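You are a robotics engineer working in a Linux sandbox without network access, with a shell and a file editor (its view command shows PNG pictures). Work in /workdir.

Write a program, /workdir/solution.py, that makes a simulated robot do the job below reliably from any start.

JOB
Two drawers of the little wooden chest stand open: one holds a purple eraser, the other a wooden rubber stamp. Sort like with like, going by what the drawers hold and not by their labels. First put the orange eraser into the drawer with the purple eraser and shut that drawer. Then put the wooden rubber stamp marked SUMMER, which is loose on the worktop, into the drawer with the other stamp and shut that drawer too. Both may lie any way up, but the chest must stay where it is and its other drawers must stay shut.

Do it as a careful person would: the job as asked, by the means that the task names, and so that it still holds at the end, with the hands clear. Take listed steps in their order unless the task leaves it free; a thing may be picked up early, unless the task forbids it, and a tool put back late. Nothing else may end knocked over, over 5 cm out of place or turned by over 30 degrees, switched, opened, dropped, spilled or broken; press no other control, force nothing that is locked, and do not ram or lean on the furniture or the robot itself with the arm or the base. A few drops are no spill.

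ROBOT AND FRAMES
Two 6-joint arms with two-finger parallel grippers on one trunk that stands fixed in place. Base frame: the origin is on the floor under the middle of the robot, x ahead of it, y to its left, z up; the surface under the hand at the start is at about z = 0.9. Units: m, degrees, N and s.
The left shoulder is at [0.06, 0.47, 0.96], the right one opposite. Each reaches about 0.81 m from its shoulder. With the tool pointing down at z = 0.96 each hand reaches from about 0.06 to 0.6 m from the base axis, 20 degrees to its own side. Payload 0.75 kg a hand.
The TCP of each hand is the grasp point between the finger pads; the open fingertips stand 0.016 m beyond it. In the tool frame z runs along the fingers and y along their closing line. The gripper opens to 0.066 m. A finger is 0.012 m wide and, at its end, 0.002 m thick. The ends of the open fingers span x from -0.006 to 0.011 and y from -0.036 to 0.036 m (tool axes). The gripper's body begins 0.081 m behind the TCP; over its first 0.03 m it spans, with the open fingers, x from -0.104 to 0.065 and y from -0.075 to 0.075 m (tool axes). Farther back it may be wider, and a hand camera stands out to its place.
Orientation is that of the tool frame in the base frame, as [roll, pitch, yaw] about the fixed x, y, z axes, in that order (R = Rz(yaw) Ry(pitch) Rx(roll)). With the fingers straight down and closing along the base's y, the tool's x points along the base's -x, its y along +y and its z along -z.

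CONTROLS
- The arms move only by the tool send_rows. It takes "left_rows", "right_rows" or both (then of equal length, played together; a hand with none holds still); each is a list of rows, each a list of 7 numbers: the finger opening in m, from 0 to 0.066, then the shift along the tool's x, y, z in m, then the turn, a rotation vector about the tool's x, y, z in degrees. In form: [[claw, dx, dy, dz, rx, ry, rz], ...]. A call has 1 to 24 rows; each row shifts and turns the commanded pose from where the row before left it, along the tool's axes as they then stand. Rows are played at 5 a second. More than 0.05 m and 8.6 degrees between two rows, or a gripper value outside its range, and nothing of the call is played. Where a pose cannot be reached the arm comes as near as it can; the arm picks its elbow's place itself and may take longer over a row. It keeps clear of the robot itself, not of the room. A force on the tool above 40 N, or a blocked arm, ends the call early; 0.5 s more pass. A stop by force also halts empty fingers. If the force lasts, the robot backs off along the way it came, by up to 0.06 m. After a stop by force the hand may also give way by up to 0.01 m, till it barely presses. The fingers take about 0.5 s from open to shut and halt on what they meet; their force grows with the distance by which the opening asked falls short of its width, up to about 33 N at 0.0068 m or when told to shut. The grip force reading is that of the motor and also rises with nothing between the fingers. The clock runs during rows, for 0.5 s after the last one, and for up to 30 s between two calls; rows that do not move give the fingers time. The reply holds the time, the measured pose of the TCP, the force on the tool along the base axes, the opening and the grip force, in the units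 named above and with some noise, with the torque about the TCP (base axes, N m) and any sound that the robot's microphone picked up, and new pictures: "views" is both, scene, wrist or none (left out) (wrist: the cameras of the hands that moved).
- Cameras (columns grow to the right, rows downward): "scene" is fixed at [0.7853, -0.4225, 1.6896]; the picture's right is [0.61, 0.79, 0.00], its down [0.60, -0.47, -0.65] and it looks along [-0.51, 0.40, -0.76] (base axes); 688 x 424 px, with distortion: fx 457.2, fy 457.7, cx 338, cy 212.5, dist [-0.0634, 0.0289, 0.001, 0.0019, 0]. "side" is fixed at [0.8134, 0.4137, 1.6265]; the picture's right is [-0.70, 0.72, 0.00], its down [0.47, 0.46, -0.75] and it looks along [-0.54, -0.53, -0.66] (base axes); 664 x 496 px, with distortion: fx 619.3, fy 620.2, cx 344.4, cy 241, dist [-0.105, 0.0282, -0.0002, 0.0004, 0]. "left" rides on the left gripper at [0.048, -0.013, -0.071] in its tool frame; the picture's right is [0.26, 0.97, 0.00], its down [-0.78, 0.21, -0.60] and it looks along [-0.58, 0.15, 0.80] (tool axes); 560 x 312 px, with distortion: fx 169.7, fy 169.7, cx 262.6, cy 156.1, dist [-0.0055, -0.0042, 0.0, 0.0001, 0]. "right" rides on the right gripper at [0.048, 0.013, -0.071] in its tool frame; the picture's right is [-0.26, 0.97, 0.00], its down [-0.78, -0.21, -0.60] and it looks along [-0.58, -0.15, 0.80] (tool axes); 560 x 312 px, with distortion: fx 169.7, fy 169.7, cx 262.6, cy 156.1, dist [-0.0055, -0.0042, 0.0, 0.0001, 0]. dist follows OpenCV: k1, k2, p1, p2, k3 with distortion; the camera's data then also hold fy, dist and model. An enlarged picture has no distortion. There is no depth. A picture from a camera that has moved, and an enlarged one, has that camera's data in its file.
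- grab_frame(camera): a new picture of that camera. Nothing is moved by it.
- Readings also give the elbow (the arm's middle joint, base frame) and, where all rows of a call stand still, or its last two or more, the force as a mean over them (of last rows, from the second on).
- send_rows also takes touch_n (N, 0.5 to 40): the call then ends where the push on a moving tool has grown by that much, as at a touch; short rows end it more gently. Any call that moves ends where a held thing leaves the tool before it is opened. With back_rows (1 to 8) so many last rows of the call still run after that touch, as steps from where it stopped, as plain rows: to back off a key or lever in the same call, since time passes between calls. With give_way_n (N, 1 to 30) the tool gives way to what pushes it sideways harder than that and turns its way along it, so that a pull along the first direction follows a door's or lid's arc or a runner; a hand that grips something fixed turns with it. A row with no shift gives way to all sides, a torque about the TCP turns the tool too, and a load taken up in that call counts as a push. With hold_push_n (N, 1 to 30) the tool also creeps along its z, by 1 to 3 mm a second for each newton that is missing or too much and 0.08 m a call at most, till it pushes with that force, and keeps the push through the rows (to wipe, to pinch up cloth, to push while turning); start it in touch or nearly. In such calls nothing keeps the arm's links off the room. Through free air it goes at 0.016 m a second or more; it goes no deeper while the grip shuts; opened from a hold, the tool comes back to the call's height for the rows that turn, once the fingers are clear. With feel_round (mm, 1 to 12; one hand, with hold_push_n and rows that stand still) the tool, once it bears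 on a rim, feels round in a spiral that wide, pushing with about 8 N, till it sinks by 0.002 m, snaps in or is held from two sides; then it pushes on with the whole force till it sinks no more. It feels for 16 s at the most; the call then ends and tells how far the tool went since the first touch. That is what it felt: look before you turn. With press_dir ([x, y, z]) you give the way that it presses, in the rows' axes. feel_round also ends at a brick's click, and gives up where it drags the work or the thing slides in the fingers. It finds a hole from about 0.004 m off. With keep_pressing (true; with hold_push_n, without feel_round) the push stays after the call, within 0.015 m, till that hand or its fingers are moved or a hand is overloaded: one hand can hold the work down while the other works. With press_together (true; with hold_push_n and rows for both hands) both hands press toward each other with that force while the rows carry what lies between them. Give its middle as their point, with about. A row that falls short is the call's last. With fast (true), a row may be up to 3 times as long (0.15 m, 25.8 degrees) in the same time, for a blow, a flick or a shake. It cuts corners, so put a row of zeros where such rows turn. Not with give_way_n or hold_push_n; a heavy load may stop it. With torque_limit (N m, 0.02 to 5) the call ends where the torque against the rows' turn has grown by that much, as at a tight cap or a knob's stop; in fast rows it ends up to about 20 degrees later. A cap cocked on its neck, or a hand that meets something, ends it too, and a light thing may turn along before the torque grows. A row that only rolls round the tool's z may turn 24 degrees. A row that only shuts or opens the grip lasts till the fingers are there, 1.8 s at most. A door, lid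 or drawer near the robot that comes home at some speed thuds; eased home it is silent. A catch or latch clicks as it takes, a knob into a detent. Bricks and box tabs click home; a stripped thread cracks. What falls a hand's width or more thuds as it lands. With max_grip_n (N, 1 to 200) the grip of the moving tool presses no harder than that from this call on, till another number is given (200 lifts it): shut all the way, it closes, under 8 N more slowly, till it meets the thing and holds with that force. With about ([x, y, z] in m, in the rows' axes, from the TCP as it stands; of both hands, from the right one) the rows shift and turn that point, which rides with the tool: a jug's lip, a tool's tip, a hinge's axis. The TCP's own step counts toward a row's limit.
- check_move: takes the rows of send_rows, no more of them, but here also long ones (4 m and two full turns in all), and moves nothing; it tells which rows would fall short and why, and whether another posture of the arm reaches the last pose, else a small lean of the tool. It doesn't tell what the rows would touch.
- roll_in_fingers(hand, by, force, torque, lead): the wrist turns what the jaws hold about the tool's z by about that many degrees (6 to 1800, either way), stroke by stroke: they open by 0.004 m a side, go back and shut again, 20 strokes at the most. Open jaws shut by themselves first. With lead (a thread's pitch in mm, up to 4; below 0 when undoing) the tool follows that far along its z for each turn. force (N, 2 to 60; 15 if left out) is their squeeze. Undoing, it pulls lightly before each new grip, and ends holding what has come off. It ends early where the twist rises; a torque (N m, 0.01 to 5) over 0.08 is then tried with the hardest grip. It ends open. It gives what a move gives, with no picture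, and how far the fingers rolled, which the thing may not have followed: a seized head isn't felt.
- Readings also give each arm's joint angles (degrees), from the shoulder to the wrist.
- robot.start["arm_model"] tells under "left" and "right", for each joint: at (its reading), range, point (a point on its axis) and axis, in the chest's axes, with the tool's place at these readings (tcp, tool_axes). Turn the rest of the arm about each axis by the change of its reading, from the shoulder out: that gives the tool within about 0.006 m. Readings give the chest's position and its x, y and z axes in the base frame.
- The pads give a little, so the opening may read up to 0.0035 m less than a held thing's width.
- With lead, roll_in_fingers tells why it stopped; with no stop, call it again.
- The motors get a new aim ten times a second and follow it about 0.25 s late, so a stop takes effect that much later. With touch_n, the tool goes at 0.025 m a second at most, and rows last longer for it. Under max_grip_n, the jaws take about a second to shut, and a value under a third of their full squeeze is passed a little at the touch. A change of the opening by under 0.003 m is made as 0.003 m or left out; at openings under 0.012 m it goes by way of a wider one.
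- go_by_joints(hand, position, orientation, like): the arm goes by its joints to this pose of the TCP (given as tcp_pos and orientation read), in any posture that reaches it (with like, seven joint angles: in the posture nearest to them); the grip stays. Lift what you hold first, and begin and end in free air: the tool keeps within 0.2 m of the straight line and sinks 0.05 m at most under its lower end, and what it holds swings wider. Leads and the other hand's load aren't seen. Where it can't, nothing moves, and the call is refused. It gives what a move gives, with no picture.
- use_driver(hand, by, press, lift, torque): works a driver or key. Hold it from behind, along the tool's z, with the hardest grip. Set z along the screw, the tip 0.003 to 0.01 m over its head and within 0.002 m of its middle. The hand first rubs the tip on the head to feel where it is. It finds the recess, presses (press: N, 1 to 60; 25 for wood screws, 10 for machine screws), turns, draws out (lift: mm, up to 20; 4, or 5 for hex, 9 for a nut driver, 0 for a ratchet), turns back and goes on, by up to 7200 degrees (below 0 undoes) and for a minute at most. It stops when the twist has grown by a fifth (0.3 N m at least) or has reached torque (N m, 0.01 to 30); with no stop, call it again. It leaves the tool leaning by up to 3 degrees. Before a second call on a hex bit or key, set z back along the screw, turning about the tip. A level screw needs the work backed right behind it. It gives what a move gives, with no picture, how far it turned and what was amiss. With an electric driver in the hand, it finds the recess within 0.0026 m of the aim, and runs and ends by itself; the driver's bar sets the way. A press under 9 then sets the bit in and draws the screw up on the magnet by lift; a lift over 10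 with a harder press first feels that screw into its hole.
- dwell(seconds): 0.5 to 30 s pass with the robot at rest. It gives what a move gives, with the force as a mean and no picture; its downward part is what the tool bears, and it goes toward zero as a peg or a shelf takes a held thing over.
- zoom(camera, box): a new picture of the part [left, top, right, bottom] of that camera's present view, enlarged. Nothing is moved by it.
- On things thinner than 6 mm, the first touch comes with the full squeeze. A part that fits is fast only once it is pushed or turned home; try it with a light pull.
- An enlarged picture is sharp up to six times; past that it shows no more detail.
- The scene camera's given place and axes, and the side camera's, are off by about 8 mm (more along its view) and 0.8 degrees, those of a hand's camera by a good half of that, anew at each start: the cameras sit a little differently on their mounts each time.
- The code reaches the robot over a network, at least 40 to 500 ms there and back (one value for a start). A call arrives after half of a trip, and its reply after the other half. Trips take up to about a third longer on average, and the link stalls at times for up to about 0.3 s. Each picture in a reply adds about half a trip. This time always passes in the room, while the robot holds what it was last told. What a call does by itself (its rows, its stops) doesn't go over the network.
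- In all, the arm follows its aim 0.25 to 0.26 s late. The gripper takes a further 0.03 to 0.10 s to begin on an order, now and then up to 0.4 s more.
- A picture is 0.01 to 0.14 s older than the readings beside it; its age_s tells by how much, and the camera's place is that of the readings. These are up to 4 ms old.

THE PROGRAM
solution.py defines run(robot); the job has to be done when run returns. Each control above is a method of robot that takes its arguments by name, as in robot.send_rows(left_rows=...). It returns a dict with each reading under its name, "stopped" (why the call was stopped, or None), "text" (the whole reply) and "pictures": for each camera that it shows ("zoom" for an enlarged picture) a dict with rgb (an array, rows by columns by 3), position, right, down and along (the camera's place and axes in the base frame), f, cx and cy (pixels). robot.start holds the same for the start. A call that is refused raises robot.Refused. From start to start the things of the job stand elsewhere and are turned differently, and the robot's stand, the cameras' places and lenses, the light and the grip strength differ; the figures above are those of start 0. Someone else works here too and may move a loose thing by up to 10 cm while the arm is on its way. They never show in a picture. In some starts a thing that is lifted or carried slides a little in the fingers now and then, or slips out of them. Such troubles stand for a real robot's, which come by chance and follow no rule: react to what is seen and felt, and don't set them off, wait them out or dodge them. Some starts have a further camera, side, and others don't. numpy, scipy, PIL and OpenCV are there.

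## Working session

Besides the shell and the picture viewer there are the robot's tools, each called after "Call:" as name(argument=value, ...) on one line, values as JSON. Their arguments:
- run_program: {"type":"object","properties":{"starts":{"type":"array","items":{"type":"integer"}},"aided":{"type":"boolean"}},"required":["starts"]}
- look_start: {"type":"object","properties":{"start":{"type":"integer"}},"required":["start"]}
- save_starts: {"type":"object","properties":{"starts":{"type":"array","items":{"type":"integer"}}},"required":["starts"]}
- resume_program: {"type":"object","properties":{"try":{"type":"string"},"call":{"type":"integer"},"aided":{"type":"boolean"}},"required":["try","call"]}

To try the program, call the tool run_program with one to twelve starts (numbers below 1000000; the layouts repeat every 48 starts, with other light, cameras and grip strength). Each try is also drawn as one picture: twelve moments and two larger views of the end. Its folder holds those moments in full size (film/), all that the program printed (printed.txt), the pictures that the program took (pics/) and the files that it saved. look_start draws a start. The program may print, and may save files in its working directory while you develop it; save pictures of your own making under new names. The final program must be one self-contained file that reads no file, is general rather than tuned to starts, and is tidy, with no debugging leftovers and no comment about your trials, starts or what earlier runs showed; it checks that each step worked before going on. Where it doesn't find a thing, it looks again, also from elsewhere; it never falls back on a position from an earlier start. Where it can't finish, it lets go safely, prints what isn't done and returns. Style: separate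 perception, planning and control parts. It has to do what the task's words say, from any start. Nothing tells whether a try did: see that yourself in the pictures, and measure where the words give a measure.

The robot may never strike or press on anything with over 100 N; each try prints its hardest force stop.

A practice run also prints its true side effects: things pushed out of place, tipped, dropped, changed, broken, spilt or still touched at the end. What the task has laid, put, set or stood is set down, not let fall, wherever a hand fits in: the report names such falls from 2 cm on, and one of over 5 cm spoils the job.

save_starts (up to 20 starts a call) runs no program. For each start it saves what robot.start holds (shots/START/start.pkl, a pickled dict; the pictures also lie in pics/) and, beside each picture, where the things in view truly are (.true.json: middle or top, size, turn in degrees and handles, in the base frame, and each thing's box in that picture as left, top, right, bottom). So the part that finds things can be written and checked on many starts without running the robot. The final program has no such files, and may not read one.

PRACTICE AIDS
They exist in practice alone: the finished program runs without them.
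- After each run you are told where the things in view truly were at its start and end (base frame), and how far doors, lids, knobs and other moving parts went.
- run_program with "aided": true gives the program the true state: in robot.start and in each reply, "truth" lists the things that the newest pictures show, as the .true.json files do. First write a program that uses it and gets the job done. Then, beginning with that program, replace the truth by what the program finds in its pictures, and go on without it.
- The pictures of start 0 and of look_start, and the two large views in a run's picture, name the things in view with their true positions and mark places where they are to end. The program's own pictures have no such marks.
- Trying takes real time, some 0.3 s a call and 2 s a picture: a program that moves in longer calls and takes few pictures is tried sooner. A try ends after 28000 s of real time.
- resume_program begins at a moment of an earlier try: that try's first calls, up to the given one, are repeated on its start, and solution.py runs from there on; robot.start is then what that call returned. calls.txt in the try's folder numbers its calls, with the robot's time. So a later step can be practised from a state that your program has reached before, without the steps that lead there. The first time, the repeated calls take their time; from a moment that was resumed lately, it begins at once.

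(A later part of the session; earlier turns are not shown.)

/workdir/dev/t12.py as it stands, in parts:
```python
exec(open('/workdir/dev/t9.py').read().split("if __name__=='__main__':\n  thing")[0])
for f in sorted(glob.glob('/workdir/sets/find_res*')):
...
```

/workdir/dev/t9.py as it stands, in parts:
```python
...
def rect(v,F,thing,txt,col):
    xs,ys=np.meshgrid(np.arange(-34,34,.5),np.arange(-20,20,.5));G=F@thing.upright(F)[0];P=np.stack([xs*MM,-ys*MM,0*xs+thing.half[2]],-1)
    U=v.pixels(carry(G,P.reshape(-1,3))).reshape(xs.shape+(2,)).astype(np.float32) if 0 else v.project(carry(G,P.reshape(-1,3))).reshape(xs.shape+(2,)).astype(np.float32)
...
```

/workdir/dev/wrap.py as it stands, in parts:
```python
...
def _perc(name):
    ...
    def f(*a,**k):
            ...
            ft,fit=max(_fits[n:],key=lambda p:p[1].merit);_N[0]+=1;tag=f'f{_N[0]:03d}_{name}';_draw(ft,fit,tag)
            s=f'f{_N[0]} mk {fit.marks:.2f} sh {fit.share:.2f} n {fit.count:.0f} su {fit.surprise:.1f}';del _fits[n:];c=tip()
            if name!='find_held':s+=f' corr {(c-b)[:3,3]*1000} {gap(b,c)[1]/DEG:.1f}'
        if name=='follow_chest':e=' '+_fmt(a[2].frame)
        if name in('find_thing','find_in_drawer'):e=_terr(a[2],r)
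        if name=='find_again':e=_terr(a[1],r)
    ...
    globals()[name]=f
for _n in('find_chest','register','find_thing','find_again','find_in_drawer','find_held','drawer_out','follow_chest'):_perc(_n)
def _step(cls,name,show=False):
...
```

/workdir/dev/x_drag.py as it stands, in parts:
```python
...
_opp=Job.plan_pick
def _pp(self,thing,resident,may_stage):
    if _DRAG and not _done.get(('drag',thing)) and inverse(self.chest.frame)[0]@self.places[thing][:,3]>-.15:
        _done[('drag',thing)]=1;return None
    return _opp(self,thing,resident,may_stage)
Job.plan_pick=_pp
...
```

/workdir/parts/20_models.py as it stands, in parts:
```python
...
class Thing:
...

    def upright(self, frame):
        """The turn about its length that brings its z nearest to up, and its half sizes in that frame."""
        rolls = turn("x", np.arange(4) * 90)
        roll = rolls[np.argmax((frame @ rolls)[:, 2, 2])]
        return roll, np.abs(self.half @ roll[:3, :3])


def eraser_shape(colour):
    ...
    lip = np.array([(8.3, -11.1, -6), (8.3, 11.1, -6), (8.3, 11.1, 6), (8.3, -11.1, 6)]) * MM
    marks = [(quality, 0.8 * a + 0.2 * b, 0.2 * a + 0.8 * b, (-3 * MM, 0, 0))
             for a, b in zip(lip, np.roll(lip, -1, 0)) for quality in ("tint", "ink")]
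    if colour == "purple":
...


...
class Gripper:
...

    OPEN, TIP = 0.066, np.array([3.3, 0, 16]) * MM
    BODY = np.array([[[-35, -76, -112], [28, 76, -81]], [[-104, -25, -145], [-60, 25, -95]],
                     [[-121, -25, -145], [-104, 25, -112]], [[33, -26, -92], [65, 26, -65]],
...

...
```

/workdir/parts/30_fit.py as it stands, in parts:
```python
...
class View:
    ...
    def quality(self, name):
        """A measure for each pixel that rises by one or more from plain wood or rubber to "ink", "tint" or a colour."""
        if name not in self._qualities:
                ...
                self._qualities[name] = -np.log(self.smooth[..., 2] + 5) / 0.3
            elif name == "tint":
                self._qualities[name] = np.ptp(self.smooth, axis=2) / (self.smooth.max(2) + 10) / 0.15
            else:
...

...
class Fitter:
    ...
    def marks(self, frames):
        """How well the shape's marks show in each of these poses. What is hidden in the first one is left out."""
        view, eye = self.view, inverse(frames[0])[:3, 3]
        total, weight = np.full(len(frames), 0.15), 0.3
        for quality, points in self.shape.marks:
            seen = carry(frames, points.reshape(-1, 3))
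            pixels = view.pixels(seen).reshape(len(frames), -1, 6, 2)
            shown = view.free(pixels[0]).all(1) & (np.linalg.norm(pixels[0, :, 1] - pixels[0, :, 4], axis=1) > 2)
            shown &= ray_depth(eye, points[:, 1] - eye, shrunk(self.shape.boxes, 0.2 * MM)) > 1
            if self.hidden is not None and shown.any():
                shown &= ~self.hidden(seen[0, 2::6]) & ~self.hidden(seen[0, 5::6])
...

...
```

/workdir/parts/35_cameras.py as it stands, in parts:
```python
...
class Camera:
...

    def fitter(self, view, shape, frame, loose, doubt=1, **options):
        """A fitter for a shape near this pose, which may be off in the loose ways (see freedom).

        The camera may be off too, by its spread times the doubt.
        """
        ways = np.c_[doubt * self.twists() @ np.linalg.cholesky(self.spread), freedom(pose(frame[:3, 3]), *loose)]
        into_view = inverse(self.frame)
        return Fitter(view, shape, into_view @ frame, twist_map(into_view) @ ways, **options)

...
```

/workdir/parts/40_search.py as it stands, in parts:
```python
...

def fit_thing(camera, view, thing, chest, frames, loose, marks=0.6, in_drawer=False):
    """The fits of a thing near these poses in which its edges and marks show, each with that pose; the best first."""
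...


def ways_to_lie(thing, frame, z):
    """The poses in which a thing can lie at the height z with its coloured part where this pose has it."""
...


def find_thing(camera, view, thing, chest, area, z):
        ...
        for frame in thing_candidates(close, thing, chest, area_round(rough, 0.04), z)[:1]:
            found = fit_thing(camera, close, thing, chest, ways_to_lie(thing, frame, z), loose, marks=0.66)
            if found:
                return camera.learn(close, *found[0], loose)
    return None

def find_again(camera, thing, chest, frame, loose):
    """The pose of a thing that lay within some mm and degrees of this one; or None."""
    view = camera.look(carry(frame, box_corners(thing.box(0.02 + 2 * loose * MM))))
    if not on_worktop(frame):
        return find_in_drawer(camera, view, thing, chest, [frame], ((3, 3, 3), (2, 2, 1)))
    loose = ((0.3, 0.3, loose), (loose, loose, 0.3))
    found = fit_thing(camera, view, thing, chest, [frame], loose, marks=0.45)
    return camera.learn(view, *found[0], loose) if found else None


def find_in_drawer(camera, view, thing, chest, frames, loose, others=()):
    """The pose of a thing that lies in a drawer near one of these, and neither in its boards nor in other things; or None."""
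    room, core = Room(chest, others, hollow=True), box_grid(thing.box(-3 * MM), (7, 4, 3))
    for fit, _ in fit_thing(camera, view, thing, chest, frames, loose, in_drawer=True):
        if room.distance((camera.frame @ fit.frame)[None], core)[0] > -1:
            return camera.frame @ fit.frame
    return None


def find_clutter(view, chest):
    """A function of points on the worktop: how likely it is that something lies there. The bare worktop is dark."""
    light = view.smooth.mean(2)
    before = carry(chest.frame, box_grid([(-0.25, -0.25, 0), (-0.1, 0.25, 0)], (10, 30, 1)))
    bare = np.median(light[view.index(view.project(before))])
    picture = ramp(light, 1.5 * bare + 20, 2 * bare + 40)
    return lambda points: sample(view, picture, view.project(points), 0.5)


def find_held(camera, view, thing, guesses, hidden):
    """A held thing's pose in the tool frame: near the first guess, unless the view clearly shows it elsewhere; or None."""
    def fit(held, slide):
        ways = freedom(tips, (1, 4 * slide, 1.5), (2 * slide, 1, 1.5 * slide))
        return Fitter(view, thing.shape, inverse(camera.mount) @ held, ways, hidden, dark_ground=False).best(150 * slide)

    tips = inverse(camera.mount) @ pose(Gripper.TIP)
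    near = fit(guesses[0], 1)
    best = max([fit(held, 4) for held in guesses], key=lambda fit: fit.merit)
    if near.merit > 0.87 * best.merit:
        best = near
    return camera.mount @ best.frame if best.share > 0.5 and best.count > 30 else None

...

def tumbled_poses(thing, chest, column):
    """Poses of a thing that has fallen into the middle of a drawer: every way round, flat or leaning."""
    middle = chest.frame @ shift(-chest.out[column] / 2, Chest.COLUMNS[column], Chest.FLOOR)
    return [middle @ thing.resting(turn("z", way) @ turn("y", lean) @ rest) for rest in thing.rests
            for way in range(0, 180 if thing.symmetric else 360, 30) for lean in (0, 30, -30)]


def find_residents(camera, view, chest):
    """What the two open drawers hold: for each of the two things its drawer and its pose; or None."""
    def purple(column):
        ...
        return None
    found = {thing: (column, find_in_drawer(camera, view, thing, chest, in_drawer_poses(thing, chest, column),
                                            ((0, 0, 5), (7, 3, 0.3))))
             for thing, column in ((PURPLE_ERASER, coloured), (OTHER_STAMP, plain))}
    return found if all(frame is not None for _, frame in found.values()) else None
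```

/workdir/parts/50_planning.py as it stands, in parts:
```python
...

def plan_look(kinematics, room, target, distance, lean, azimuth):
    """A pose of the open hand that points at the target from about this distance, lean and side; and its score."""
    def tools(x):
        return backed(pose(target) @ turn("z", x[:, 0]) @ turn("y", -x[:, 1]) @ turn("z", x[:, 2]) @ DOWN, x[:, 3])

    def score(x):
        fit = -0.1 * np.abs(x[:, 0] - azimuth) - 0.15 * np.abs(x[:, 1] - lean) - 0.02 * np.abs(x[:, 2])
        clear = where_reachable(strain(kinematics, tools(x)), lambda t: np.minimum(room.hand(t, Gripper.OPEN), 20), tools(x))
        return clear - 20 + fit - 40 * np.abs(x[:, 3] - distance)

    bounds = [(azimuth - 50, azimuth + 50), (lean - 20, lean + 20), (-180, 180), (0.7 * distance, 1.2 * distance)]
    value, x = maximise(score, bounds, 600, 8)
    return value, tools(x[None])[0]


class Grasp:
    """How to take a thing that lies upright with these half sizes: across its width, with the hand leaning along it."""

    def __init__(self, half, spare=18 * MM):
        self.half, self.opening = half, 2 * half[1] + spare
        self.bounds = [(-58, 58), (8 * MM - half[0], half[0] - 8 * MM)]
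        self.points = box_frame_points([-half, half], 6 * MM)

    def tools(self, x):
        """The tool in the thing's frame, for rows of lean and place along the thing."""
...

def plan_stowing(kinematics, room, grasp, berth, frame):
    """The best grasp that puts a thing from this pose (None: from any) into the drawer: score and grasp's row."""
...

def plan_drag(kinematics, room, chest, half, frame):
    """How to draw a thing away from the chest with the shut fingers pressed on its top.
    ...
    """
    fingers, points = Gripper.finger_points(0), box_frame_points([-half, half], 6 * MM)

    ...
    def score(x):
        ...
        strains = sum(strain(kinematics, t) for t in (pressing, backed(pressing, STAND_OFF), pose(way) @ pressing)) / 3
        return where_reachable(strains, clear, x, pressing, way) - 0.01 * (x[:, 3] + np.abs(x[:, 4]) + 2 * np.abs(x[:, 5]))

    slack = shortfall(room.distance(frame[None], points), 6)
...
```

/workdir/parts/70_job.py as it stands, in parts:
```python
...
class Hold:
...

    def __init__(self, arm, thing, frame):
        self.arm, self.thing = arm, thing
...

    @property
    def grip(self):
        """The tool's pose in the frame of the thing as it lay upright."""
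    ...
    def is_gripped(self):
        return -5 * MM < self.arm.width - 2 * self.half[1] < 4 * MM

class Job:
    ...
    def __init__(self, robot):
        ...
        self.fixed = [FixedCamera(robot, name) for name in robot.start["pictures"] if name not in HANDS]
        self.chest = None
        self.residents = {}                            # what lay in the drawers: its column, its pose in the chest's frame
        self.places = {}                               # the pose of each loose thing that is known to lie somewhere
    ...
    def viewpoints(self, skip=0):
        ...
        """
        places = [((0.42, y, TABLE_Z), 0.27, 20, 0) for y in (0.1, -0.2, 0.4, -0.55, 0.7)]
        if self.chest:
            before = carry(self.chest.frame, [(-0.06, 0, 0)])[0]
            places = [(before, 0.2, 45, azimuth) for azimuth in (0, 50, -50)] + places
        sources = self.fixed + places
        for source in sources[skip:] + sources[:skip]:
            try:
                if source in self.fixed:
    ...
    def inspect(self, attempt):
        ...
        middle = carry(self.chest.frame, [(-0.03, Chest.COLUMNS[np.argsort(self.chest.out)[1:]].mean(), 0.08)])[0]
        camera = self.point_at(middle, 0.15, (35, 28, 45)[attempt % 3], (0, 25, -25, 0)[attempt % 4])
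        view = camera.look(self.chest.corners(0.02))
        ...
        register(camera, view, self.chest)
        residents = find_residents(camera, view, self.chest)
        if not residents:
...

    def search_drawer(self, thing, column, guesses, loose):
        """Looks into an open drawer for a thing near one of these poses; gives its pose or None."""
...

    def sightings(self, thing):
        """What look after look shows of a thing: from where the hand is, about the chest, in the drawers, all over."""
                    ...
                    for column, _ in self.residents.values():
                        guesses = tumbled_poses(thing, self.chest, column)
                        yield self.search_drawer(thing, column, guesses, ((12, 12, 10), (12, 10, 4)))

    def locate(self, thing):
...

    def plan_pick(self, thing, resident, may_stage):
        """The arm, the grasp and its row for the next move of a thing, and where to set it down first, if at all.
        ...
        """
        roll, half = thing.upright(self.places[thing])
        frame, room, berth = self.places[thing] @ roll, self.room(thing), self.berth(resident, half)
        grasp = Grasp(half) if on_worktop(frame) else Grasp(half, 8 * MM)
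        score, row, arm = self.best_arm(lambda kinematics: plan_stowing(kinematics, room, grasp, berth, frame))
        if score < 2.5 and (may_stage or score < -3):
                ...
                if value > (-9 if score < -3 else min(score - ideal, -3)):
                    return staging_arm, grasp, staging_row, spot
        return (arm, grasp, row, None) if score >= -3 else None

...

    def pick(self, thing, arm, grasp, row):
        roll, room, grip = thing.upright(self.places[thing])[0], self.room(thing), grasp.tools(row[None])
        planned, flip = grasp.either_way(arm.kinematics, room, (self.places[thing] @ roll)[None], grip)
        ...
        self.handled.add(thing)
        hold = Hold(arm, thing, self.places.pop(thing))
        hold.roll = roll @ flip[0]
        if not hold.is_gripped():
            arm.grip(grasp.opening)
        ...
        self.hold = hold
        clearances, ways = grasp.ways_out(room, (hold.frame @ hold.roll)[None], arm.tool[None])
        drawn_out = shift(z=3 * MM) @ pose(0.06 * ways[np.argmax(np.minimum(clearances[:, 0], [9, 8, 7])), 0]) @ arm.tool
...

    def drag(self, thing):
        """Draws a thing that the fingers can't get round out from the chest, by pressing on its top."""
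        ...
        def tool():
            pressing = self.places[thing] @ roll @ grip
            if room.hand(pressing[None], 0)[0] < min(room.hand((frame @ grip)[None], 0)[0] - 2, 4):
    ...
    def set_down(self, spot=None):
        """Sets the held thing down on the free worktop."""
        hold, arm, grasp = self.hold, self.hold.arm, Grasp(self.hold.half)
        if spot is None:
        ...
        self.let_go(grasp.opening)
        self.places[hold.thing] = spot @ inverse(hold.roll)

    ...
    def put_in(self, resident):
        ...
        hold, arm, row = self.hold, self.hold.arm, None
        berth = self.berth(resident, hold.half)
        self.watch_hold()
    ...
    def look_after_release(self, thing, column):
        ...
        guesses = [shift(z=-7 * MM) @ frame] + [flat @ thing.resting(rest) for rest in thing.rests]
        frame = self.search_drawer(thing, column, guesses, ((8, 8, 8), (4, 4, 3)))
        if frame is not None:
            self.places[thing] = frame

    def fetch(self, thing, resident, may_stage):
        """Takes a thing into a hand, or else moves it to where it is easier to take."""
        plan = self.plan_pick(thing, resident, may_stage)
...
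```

View /tmp/m.png

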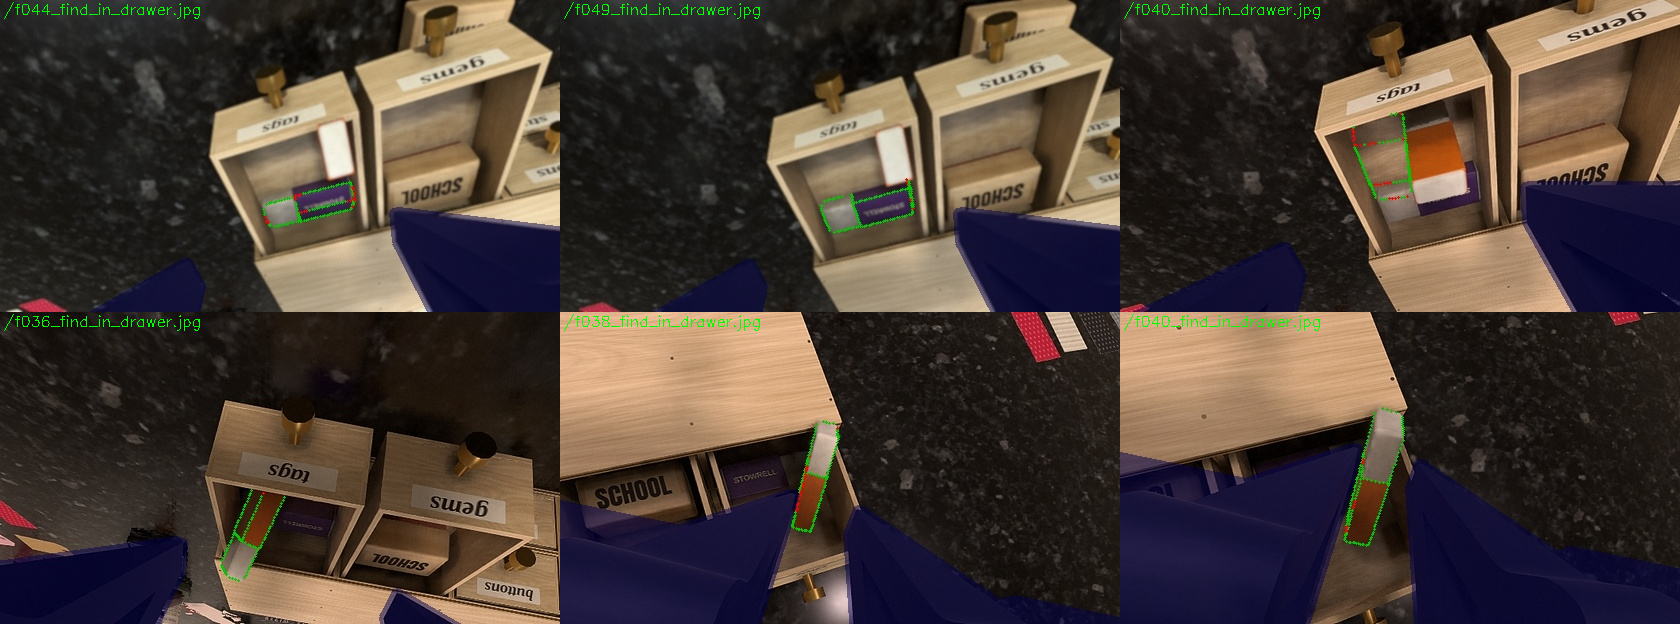

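```bash
cd /workdir && grep -A3 "\[29\] push" runs/020_start99/log.txt | cut -c1-170 | tail -2; grep "find_again" runs/020_start99/log.txt | sed -n 2,3p | cut -c1-170; cat > /tmp/e1.py <<'EOF'
exec(open('/workdir/dev/ed.py').read())
# ---- models
sub('20_models.py','''    marks = [(quality, 0.8 * a + 0.2 * b, 0.2 * a + 0.8 * b, (-3 * MM, 0, 0))
             for a, b in zip(lip, np.roll(lip, -1, 0)) for quality in ("tint", "ink")]''','''    marks = []
    for a, b in zip(lip, np.roll(lip, -1, 0)):
        marks += [(quality, 0.8 * a + 0.2 * b, 0.2 * a + 0.8 * b, (-3 * MM, 0, 0)) for quality in ("warmth", "ink")]
        marks += [("warmth", p - (4 * MM, 0, 0), p - (34 * MM, 0, 0), 2.5 * MM * unit(q - p)) for p, q in ((a, b), (b, a))]''')
sub('20_models.py','''    def upright(self, frame):
        """The turn about its length that brings its z nearest to up, and its half sizes in that frame."""
        rolls = turn("x", np.arange(4) * 90)
        roll = rolls[np.argmax((frame @ rolls)[:, 2, 2])]
        return roll, np.abs(self.half @ roll[:3, :3])
''','''    def uprights(self, frame):
        """The turns about its length that bring its y near to level and its z not far below."""
        rolls = turn("x", np.arange(4) * 90)
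        _, y, z = (frame @ rolls)[:, 2, :3].T
        return rolls[(np.abs(y) < 0.75) & (z > -0.5)]
''')
sub('30_fit.py','''            elif name == "tint":
                self._qualities[name] = np.ptp(self.smooth, axis=2) / (self.smooth.max(2) + 10) / 0.15''','''            elif name == "warmth":
                self._qualities[name] = self.warmth() / 0.14''')
sub('30_fit.py','''"ink", "tint" or''','''"ink", "warmth" or''')
sub('30_fit.py','''            shown &= ray_depth(eye, points[:, 1] - eye, shrunk(self.shape.boxes, 0.2 * MM)) > 1
''','''            shown &= ray_depth(eye, points[:, 1] - eye, core) > 1
            if box_distance(points[8, 4], core) > 2 * MM:
                shown &= np.isinf(ray_depth(eye, points[:, 4] - eye, core))
''')
sub('30_fit.py','''        """How well the shape's marks show in each of these poses. What is hidden in the first one is left out."""
        view, eye = self.view, inverse(frames[0])[:3, 3]
''','''        """How well the shape's marks show in each of these poses.

        What is hidden in the first one is left out, and a mark on the shape's border counts only in its outline.
        """
        view, eye, core = self.view, inverse(frames[0])[:3, 3], shrunk(self.shape.boxes, 0.2 * MM)
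''')
# ---- search
between('40_search.py','def fit_thing(','def ways_to_lie(','''def borne_out(fit, marks, share):
    """Whether enough of a thing's marks and edges show."""
    return fit.count > 28 and fit.marks > marks and fit.share > max(share, 1.12 - fit.marks)


def fit_thing(camera, view, thing, chest, frames, loose, marks):
    """The pose of a thing on the worktop near one of these, as the camera learns from it; or None."""
    hidden = view.behind(chest.frame, chest.solids())
    fits = [(camera.fitter(view, thing.shape, frame, loose, hidden=hidden).best(150), frame) for frame in frames]
    found = max((pair for pair in fits if borne_out(pair[0], marks, 0.5)), key=lambda pair: pair[0].merit, default=None)
    return camera.learn(view, *found, loose) if found else None


''')
sub('40_search.py','''            found = fit_thing(camera, close, thing, chest, ways_to_lie(thing, frame, z), loose, marks=0.66)
            if found:
                return camera.learn(close, *found[0], loose)''','''            found = fit_thing(camera, close, thing, chest, ways_to_lie(thing, frame, z), loose, marks=0.66)
            if found is not None:
                return found''')
between('40_search.py','def find_again(','def find_clutter(','''def find_again(camera, thing, chest, frame, loose):
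    """The pose of a thing that lay within some mm and degrees of this one; or None."""
    view = camera.look(carry(frame, box_corners(thing.box(0.02 + 2 * loose * MM))))
    if not on_worktop(frame):
        return find_in_drawer(view, thing, chest, [frame], ((2, 2, 2), (1.5, 1.5, 1)), marks=0.45)
    return fit_thing(camera, view, thing, chest, [frame], ((0.3, 0.3, loose), (loose, loose, 0.3)), marks=0.45)


def fit_in_drawer(view, thing, chest, frame, loose, starts=150):
    """A thing's fit near a pose in a drawer, in a view that has been corrected by the chest."""
    into_view, hidden = inverse(view.frame), view.behind(chest.frame, chest.solids(hollow=True))
    ways = twist_map(into_view) @ freedom(pose(frame[:3, 3]), *loose)
    return Fitter(view, thing.shape, into_view @ frame, ways, hidden, dark_ground=False).best(starts)


def has_room(thing, frame, chest, others):
    """Whether a thing in this pose touches the chest or one of the other things, and reaches into none of them."""
    core = box_grid(thing.box(-3 * MM), (9, 5, 3))
    return -0.5 < Room(chest, others, hollow=True).distance(frame[None], core)[0] < 8


def find_in_drawer(view, thing, chest, frames, loose, others=(), marks=0.6):
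    """The pose of a thing that lies in a drawer, near one of these; or None."""
    fits = [fit_in_drawer(view, thing, chest, frame, loose) for frame in frames]
    fits = [fit for fit in fits if borne_out(fit, marks, 0.33) and has_room(thing, view.frame @ fit.frame, chest, others)]
    return view.frame @ max(fits, key=lambda fit: fit.merit).frame if fits else None


def find_tumbled(views, thing, chest, column, others):
    """The pose of a thing that has fallen into a drawer, as two or more of these views bear it out; or None."""
    def agreed(frame):
        fits = []
        for view in 2 * views:
            fits.append(fit_in_drawer(view, thing, chest, frame, ((2.5, 2.5, 2.5), (1.5, 1.5, 1.5)), 20))
            if borne_out(fits[-1], 0.45, 0.4):
                frame = view.frame @ fits[-1].frame
        fits = fits[len(views):]
        sure = sum(borne_out(fit, 0.6, 0.5) for fit in fits) >= 2 and has_room(thing, frame, chest, others)
        return sure * sum(fit.merit for fit in fits), frame

    guesses, found = tumbled_poses(thing, chest, column), []
    for view in views:
        fits = [fit_in_drawer(view, thing, chest, guess, ((12, 12, 12), (13, 13, 4)), 100) for guess in guesses]
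        frames = [view.frame @ fit.frame for fit in sorted(fits, key=lambda fit: -fit.merit) if borne_out(fit, 0.45, 0.4)]
        found += [agreed(frame) for frame in [frame for frame in frames if has_room(thing, frame, chest, others)][:6]]
    merit, frame = max(found, key=lambda pair: pair[0], default=(0, None))
    return frame if merit > 0 else None


''')
between('40_search.py','def tumbled_poses(','def find_residents(','''def tumbled_poses(thing, chest, column):
    """Poses of a thing that has fallen into the middle of a drawer: every way round, flat, leaning or on end."""
    middle = chest.frame @ shift(-chest.out[column] / 2, Chest.COLUMNS[column], Chest.FLOOR)
    ways = range(0, 180 if thing.symmetric else 360, 30)
    turns = [turn("z", way) @ turn("y", lean) for lean in range(-90, 91, 30) for way in ways if abs(lean) < 90 or way < 90]
    return [middle @ thing.resting(turned @ rest) for turned in turns for rest in thing.rests]


''')
sub('40_search.py','def find_residents(camera, view, chest):','def find_residents(view, chest):')
sub('40_search.py','''    found = {thing: (column, find_in_drawer(camera, view, thing, chest, in_drawer_poses(thing, chest, column),
                                            ((0, 0, 5), (7, 3, 0.3))))
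''','''    loose = ((0.1, 0.1, 5), (7, 3, 0.3))
    found = {thing: (column, find_in_drawer(view, thing, chest, in_drawer_poses(thing, chest, column), loose))
''')
sub('35_cameras.py','''    def fitter(self, view, shape, frame, loose, doubt=1, **options):
        """A fitter for a shape near this pose, which may be off in the loose ways (see freedom).

        The camera may be off too, by its spread times the doubt.
        """
        ways = np.c_[doubt * self.twists()''','''    def fitter(self, view, shape, frame, loose, hidden=None):
        """A fitter for a shape near this pose, which may be off in the loose ways (see freedom), as may the camera."""
        ways = np.c_[self.twists()''')
sub('35_cameras.py','@ ways, **options)','@ ways, hidden)')
# ---- planning
sub('20_models.py','''    OPEN, TIP = 0.066, np.array([3.3, 0, 16]) * MM
''','''    OPEN, TIP, EYE = 0.066, np.array([3.3, 0, 16]) * MM, np.array([48, 0, -71]) * MM
''')
between('50_planning.py','def plan_look(','class Grasp:','''def plan_look(kinematics, room, target, distance, lean, azimuth):
    """A score and a pose of the open hand that points at the target from about this distance.

    Its camera is to look from about this side, and this far from straight above.
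    """
    def tools(x):
        return backed(pose(target) @ turn("z", x[:, 0]) @ turn("y", -x[:, 1]) @ turn("z", x[:, 2]) @ DOWN, x[:, 3])

    def score(x):
        poses = tools(x)
        aside = np.linalg.norm(unit(carry(poses, Gripper.EYE[None])[:, 0] - target) - wanted, axis=1) / DEG
        clear = where_reachable(strain(kinematics, poses), lambda t: np.minimum(room.hand(t, Gripper.OPEN), 20), poses)
        return clear - 20 - 0.15 * aside - 0.012 * np.abs(x[:, 2]) - 40 * np.abs(x[:, 3] - distance)

    wanted = (turn("z", azimuth) @ turn("y", -lean))[:3, 2]
    bounds = [(azimuth - 70, azimuth + 70), (lean - 30, lean + 25), (-180, 180), (0.7 * distance, 1.2 * distance)]
    value, x = maximise(score, bounds, 800, 8)
    return value, tools(x[None])[0]


''')
between('50_planning.py','''    """How to take a thing that lies upright''','    def tools(self, x):','''    """How to take a thing: across its width, with the hand leaning along it.

    The poses given to it are the thing's own, turned about its length by roll so that the width lies along y.
    """

    def __init__(self, thing, roll, spare=18 * MM):
        self.roll, self.half = roll, np.abs(thing.half @ roll[:3, :3])
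        self.opening = 2 * self.half[1] + spare
        self.bounds = [(-58, 58), (8 * MM - self.half[0], self.half[0] - 8 * MM)]
        self.points = box_frame_points([-self.half, self.half], 6 * MM)

''')
sub('50_planning.py','''def plan_stowing(''','''def plan_taking(kinematics, room, grasp, frame):
    """The score and the row of the grasp that best takes a thing from this pose, whatever comes after."""
    def score(x):
        return grasp.either_way(kinematics, room, np.broadcast_to(frame, (len(x), 4, 4)), grasp.tools(x))[0]

    return maximise(score, grasp.bounds, 400, 6)


def plan_stowing(''')
sub('50_planning.py','def plan_drag(kinematics, room, chest, half, frame):','def plan_drag(kinematics, room, chest, grasp, frame):')
sub('50_planning.py','fingers, points = Gripper.finger_points(0), box_frame_points([-half, half], 6 * MM)','fingers, half, points = Gripper.finger_points(0), grasp.half, grasp.points')
sub('50_planning.py','''        return where_reachable(strains, clear, x, pressing, way) - 0.01 * (x[:, 3] + np.abs(x[:, 4]) + 2 * np.abs(x[:, 5]))
''','''        cost = 0.01 * (x[:, 3] + np.abs(x[:, 4]) + 2 * np.abs(x[:, 5])) + 0.05 * np.abs(x[:, 0]) / MM
        return where_reachable(strains, clear, x, pressing, way) - cost
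''')
# ---- job
between('70_job.py','    def __init__(self, arm, thing, frame):','    @property\n    def frame','''    def __init__(self, arm, thing, frame, roll):
        self.arm, self.thing, self.grasp = arm, thing, Grasp(thing, roll)
        self.held = self.taken = inverse(arm.tool) @ frame

    @property
    def grip(self):
        """The tool's pose in the thing's frame, turned as for the grasp."""
        return inverse(self.held @ self.grasp.roll)

''')
sub('70_job.py','2 * self.half[1] < 4 * MM','2 * self.grasp.half[1] < 4 * MM')
sub('70_job.py','0.27, 20, 0)','0.27, 28, 0)')
sub('70_job.py','(before, 0.2, 45, azimuth)','(before, 0.2, 55, azimuth)')
sub('70_job.py','(35, 28, 45)[attempt % 3]','(47, 40, 55)[attempt % 3]')
sub('70_job.py','for lean, azimuth in ((25, 0), (35, 30), (35, -30)):','for lean, azimuth in ((42, 0), (52, 30), (52, -30)):')
sub('70_job.py','find_residents(camera, view, self.chest)','find_residents(view, self.chest)')
between('70_job.py','    def search_drawer(','    def sightings(','''    def drawer_views(self, column):
        """Views into an open drawer from above and from either side, one after the other."""
        for lean, azimuth in ((12, 0), (35, 60), (35, -60)):
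            camera = self.point_at(self.chest.corners(0, column).mean(0), 0.12, lean, azimuth)
            view = camera.look(self.chest.corners(0.025, column))
            if register(camera, view, self.chest):
                yield view

''')
sub('70_job.py','''                        guesses = tumbled_poses(thing, self.chest, column)
                        yield self.search_drawer(thing, column, guesses, ((12, 12, 10), (12, 10, 4)))
''','''                        yield find_tumbled(list(self.drawer_views(column)), thing, self.chest, column, self.things())
''')
between('70_job.py','    def plan_pick(','        score, row, arm = self.best_arm(lambda kinematics: plan_stowing','''    def choose_grasp(self, thing):
        """The way to take a thing that suits how it lies."""
        frame, room = self.places[thing], self.room(thing)
        grasps = [Grasp(thing, roll, (18 if on_worktop(frame) else 8) * MM) for roll in thing.uprights(frame)]
        scores = [self.best_arm(lambda kinematics: plan_taking(kinematics, room, grasp, frame @ grasp.roll))[0] for grasp in grasps]
        return grasps[np.argmax(scores)]

    def plan_pick(self, thing, resident, grasp, may_stage):
        """The arm and the grasp's row for the next move of a thing, and where to set it down first, if at all.

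        Gives None if no hand can take it where it lies.
        """
        frame, room, berth = self.places[thing] @ grasp.roll, self.room(thing), self.berth(resident, grasp.half)
''')
sub('70_job.py','return staging_arm, grasp, staging_row, spot','return staging_arm, staging_row, spot')
sub('70_job.py','return (arm, grasp, row, None) if','return (arm, row, None) if')
sub('70_job.py','''    def pick(self, thing, arm, grasp, row):
        roll, room, grip = thing.upright(self.places[thing])[0], self.room(thing)''','''    def pick(self, thing, arm, grasp, row):
        roll, room, grip = grasp.roll, self.room(thing)''')
sub('70_job.py','''        hold = Hold(arm, thing, self.places.pop(thing))
        hold.roll = roll @ flip[0]
''','''        hold = Hold(arm, thing, self.places.pop(thing), roll @ flip[0])
''')
sub('70_job.py','(hold.frame @ hold.roll)[None]','(hold.frame @ hold.grasp.roll)[None]')
sub('70_job.py','''    def drag(self, thing):''','''    def drag(self, thing, grasp):''')
sub('70_job.py','''        roll, half = thing.upright(self.places[thing])
        frame, room = self.places[thing] @ roll, self.room(thing)
        score, grip, way, arm = self.best_arm(lambda kinematics: plan_drag(kinematics, room, self.chest, half, frame))''','''        frame, room = self.places[thing] @ grasp.roll, self.room(thing)
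        score, grip, way, arm = self.best_arm(lambda kinematics: plan_drag(kinematics, room, self.chest, grasp, frame))''')
sub('70_job.py','pressing = self.places[thing] @ roll @ grip','pressing = self.places[thing] @ grasp.roll @ grip')
sub('70_job.py','-4 * UP','-7 * UP')
sub('70_job.py','hold, arm, grasp = self.hold, self.hold.arm, Grasp(self.hold.half)','hold, arm, grasp = self.hold, self.hold.arm, self.hold.grasp')
sub('70_job.py','spot @ inverse(hold.roll)','spot @ inverse(grasp.roll)')
sub('70_job.py','self.berth(resident, hold.half)','self.berth(resident, hold.grasp.half)')
sub('70_job.py','''        frame = self.search_drawer(thing, column, guesses, ((8, 8, 8), (4, 4, 3)))
        if frame is not None:
            self.places[thing] = frame
''','''        for view in self.drawer_views(column):
            frame = find_in_drawer(view, thing, self.chest, guesses, ((8, 8, 8), (4, 4, 3)), self.things())
            if frame is not None:
                self.places[thing] = frame
                return
''')
sub('70_job.py','''        plan = self.plan_pick(thing, resident, may_stage)
        if plan is None:
            return self.drag(thing)
        arm, grasp, row, spot = plan
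''','''        grasp = self.choose_grasp(thing)
        plan = self.plan_pick(thing, resident, grasp, may_stage)
        if plan is None:
            return self.drag(thing, grasp)
        arm, row, spot = plan
''')
sub('70_job.py','''        if attempt == 0 or self.measure_drawer(column) > Chest.SHUT:
''','''        if attempt == 0 or self.measure_drawer(column) > Chest.SHUT:
            if gap(self.chest.frame, self.chest_at_first)[0] > 0.03:
                raise Failure("the drawer can't be shut without moving the chest")
''')
sub('70_job.py','''        self.chest = None
''','''        self.chest = self.chest_at_first = None
''')
sub('70_job.py','''            if self.chest:
                break
        else:
            raise Failure("the chest wasn't found")
''','''            if self.chest:
                break
        else:
            raise Failure("the chest wasn't found")
        self.chest_at_first = self.chest.frame
''')
EOF
python /tmp/e1.py; grep -n "upright(\|\.half\b" parts/70_job.py parts/40_search.py | cut -c1-150
python - <<'EOF'
s=open('/workdir/dev/wrap.py').read()
s=s.replace("if name in('find_thing','find_in_drawer'):e=_terr(a[2],r)","if name=='find_thing':e=_terr(a[2],r)\n        if name in('find_in_drawer','find_tumbled'):e=_terr(a[1],r)\n        if name=='find_tumbled':pickle.dump(dict(views=[(dict(rgb=v.rgb.astype(np.uint8),f=v.f,cx=v.centre[0]+.5,cy=v.centre[1]+.5),v.frame,v.blocked) for v in a[0]],thing=a[1].name,chest=(a[2].frame,a[2].out),column=a[3],others=[(t.name,F) for t,F in a[4]],truth=dict(_R.truth)),open(f'tumbled_{len(_R.log)}.pkl','wb'))")
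s=s.replace("'find_in_drawer','find_held'","'find_in_drawer','find_tumbled','find_held'")
s=s.replace("if name!='find_held':s+=","if cam and name!='find_held':s+=").replace("del _fits[n:];c=tip()","del _fits[n:];c=tip() if cam else None")
open('/workdir/dev/wrap.py','w').write(s)
s=open('/workdir/dev/x_drag.py').read()
s=s.replace("def _pp(self,thing,resident,may_stage):","def _pp(self,thing,resident,grasp,may_stage):").replace("_opp(self,thing,resident,may_stage)","_opp(self,thing,resident,grasp,may_stage)")
open('/workdir/dev/x_drag.py','w').write(s)
s=open('/workdir/dev/t9.py').read()
s=s.replace("G=F@thing.upright(F)[0]","G=F@thing.uprights(F)[0]")
open('/workdir/dev/t9.py','w').write(s)
EOF
python dev/t9.py o;python dev/t9.py S; cat dev/t12.py
```

```text
    [31] line e[ 0.8 -0.6  2. ] F[ 6.  7. -3.] w0.0 b41
  [32] find_again right f13 mk 0.96 sh 0.72 n 115 su 0.5 corr [-0.6  0.  -0.4] 0.2 -> [403.4 -61.7 906. ] rpy[ -0.   0. 128.] ERR [ 0.   0.5 -0. ] yaw-1 T(0)
  [26] find_again right f12 mk 0.96 sh 0.75 n 113 su 1.2 corr [ 0.6 -2.2  0.4] 1.1 -> [ 455.2 -118.6  906. ] rpy[ -0.   0. 128.] ERR [-0.4  1.4 -0. ] yaw-1 T(0)
  [32] find_again right f13 mk 0.96 sh 0.72 n 115 su 0.5 corr [-0.6  0.  -0.4] 0.2 -> [403.4 -61.7 906. ] rpy[ -0.   0. 128.] ERR [ 0.   0.5 -0. ] yaw-1 T(0)
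parts/70_job.py:22:        return -5 * MM < self.arm.width - 2 * self.grasp.half[1] < 4 * MM
parts/70_job.py:267:        frame, room, berth = self.places[thing] @ grasp.roll, self.room(thing), self.berth(resident, grasp.half)
parts/70_job.py:394:        berth = self.berth(resident, hold.grasp.half)
parts/40_search.py:82:    places = coloured_places(view, cv2.blur(likeness, (3, 3)), area, 5 * MM, z + thing.half[2], 0)
parts/40_search.py:265:    xs = np.arange(Chest.WALL - chest.out[column] + thing.half[1], 0.01, 0.014)
parts/40_search.py:267:    return chest.frame @ level_poses(xs, [Chest.COLUMNS[column]], Chest.FLOOR + thing.half[2], headings)
good low 52_22:0.29/0.28/48/0 49_45:0.69/0.64/103/1 49_16:0.69/0.79/90/1 52_34:0.75/0.63/110/1 50_21:0.75/0.83/137/1 49_20:0.81/0.42/53/1 51_20:0.85/0.65/103/1 50_23:0.85/0.73/117/1 58_20:0.87/0.83/133/1 67_16:0.91/0.70/91/1 49_47:0.93/0.69/111/1 48_19:0.97/0.61/99/1 49_31:0.97/0.61/107/1 67_24:0.97/0.62/100/1
bad high 65_19:0.90/0.22/38/1 65_20:0.59/0.49/92/1 51_16:0.54/0.37/42/1
good low 49_169:-0.02/0.91/78/-1 49_173:-0.02/0.95/82/-1 51_172:0.03/0.21/26/-1 49_194:0.03/0.98/61/-1 49_191:0.03/0.98/85/-1 51_140:0.08/0.18/9/-1 67_138:0.15/0.33/20/0 51_158:0.54/0.17/27/1 49_167:0.61/0.43/69/1 67_120:0.63/0.53/50/1 67_130:0.69/0.78/26/1 67_114:0.73/0.57/83/1 51_144:0.78/0.62/100/1 51_179:0.78/0.62/101/1
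bad high 51_173:0.62/0.30/27/1 58_99:0.34/0.80/69/-1 51_138:0.33/0.66/79/1 65_137:0.25/0.39/32/1 49_132:0.12/0.66/106/0 53_118:0.12/0.62/84/0 49_133:0.10/0.60/96/0 51_174:0.10/0.25/27/1 50_72:0.09/0.49/31/-1 49_136:0.07/0.81/131/0
exec(open('/workdir/dev/t9.py').read().split("if __name__=='__main__':\n  thing")[0])
for f in sorted(glob.glob('/workdir/sets/find_res*')):
    d,v,c,T=loadset(f);s=f[-22:-12]
    for thing,col in((PURPLE_ERASER,0),(OTHER_STAMP,1)):
        cam=Cam(d);r=fit_thing(cam,v,thing,c,in_drawer_poses(thing,c,col),((0,0,5),(7,3,.3)),0,True)
        if r is None:s+=' None';continue
        F=inverse(c.frame)@cam.frame@r[0].frame;s+=f' | {np.round(F[:3,3]*1000,1)} {heading(F):.0f} {r[0].share:.2f} {r[0].count:.0f} {r[0].marks:.2f}'
    print(s)
```

```bash
cd /workdir; cat > /tmp/t.py <<'EOF'
exec(open('/workdir/dev/t9.py').read().split("\nif __name__")[0])
thing=ORANGE_ERASER;ims=[]
for n in('49_45','49_16','52_34','50_21','65_20'):
    f=glob.glob(f'/workdir/sets/fito*start{n}.pkl')[0]
    d,v,c,T=loadset(f);cam=Cam(d);hid=v.behind(c.frame,c.solids())
    fits=[cam.fitter(v,thing.shape,g,d['loose'],hidden=hid).best(150) for g in d['guesses']];fit=max(fits,key=lambda f:f.merit)
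    eye=inverse(fit.frame)[:3,3];s=f'{n} eye {unit(eye).round(2)} ';core=shrunk(thing.shape.boxes,.2*MM)
    for k,(q,P) in enumerate(thing.shape.marks):
        px=v.pixels(carry(fit.frame,P.reshape(-1,3))).reshape(-1,6,2)
        sh=v.free(px).all(1)&(np.linalg.norm(px[:,1]-px[:,4],axis=1)>2)&(ray_depth(eye,P[:,1]-eye,core)>1)
        if box_distance(P[8,4],core)>2*MM:sh&=np.isinf(ray_depth(eye,P[:,4]-eye,core))
        if sh.any():
            val=v.between_pixels(v.quality(q),px[sh]).mean(0);s+=f' | {k//4}.{k%4} {sh.mean():.1f} {val[:3].mean():.1f}-{val[3:].mean():.1f}'
    print(s)
EOF
python /tmp/t.py
cat > dev/t12.py <<'EOF'
exec(open('/workdir/dev/t4.py').read().split("if __name__")[0])
for f in sorted(glob.glob('/workdir/sets/find_res*')):
    d,v,c,T=loadset(f);r=find_residents(v,c)
    print(f[-22:-12],r and [((inverse(c.frame)@F)[:3,3]*1000).round(1) for _,F in r.values()])
EOF
python dev/t12.py
```

```text
49_45 eye [ 0.21 -0.11  0.97]  | 2.0 1.0 2.8-0.1 | 2.1 1.0 -15.7--18.5 | 2.2 1.0 2.5-1.5 | 2.3 1.0 2.7-2.9 | 3.0 1.0 3.9-1.2 | 3.1 1.0 -12.9--14.8 | 3.3 0.7 4.5-4.9
49_16 eye [-0.53  0.2   0.83]  | 1.0 1.0 5.0-2.1 | 1.1 1.0 -8.9--12.5 | 1.2 0.8 4.5-4.8 | 2.0 1.0 3.9-0.3 | 2.1 1.0 -14.4--18.3 | 2.2 1.0 3.9-4.0 | 2.3 0.9 3.8-1.7
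52_34 eye [-0.9  -0.29  0.31]  | 2.0 1.0 3.4-0.5 | 2.1 1.0 -14.2--17.6 | 2.2 1.0 4.3-0.8 | 3.0 1.0 4.5-0.6 | 3.1 1.0 -11.4--15.8 | 3.3 1.0 4.6-5.1
50_21 eye [-0.27  0.08  0.96]  | 1.0 1.0 3.5-1.4 | 1.1 1.0 -13.4--14.7 | 1.2 0.7 3.7-3.8 | 1.3 0.8 3.5-3.2 | 2.0 1.0 2.5-0.0 | 2.1 1.0 -16.1--18.5 | 2.2 1.0 2.6-2.4 | 2.3 1.0 2.6-1.7
65_20 eye [ 0.72 -0.01  0.7 ]  | 1.0 1.0 3.4-3.2 | 1.1 1.0 -9.8--11.2 | 1.2 0.2 3.5-3.2 | 1.3 1.0 3.2-3.0 | 2.0 1.0 3.1-3.0 | 2.1 1.0 -12.3--12.6 | 2.2 1.0 3.2-2.1 | 2.3 1.0 2.3-1.0 | 3.0 1.0 1.1-1.1 | 3.1 1.0 -14.0--14.0 | 3.2 1.0 1.1-1.1 | 3.3 1.0 1.1-1.1
15_start17 [array([ -5.1, -77.7,  64. ]), array([-5.2,  0.2, 71.2])]
15_start28 [array([ -5.1, -77.7,  64.1]), array([-5.4,  0. , 71.3])]
015_start3 [array([ -4.9, -78. ,  63.9]), array([-5.3,  0.4, 71.2])]
15_start63 [array([ -5.2, -78. ,  63.8]), array([-5.4,  0.2, 71.4])]
16_start48 [array([ -5.6, -78.1,  63.9]), array([-5.6,  0.1, 71.2])]
16_start50 [array([ -5.7, -77.8,  64. ]), array([-5.7, -0.1, 71.4])]
16_start58 [array([ -5.1, -78. ,  63.9]), array([-5.5,  0. , 71.4])]
17_start49 [array([ -5.4, -77.7,  64. ]), array([-5.9, -0. , 71.4])]
17_start51 [array([ -5.4, -78.1,  64. ]), array([-5.7, -0.2, 71.4])]
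17_start52 [array([ -5.3, -77.9,  63.9]), array([-5.9, -0.1, 71.4])]
17_start53 [array([ -5.5, -77.7,  64. ]), array([-5.9, -0. , 71.5])]
17_start56 [array([ -5.7, -78. ,  64. ]), array([-5.8, -0.1, 71.3])]
17_start62 [array([ -5.3, -78. ,  63.9]), array([-5.7, -0.1, 71.5])]
17_start65 [array([ -5.4, -77.9,  64. ]), array([-5.6, -0.1, 71.4])]
17_start67 [array([ -5. , -77.7,  64.1]), array([-5.2,  0.1, 71.2])]
```

```bash
cd /workdir && cat > /tmp/e1.py <<'EOF'
exec(open('/workdir/dev/ed.py').read())
sub('30_fit.py','''            elif name == "warmth":
                self._qualities[name] = self.warmth() / 0.14''','''            elif name == "glow":
                self._qualities[name] = np.log(np.maximum(self.smooth[..., 0] - self.smooth[..., 2], 0) + 15) / 0.3''')
sub('30_fit.py','''"ink", "warmth" or''','''"ink", "glow" or''')
sub('20_models.py','("warmth", "ink")','("glow", "ink")')
sub('20_models.py','[("warmth", p','[("glow", p')
EOF
python /tmp/e1.py; python dev/t9.py o; dev/build.sh dev; (echo "_DRAG,_DROPS,_BACK=0,4,[0.015,0.022,0.03]"; cat dev/x_drag.py) >> solution.py; python dev/smoke.py 019_start93 14 | tail -3
```

```text
good low 52_22:0.44/0.28/48/0 49_20:0.68/0.43/55/1 48_19:0.97/0.61/99/1 49_31:0.97/0.61/107/1 67_24:0.97/0.62/100/1 52_34:0.97/0.63/110/1 51_27:0.97/0.64/113/1 49_45:0.97/0.66/106/1 67_22:0.97/0.66/106/1 49_47:0.97/0.69/111/1 48_26:0.97/0.70/115/1 50_23:0.97/0.73/117/1 49_25:0.97/0.73/128/1 53_23:0.97/0.74/129/1
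bad high 65_19:0.58/0.28/50/1 65_20:0.54/0.49/93/1 51_16:0.21/0.38/61/1
cpu 4 calls 14
```

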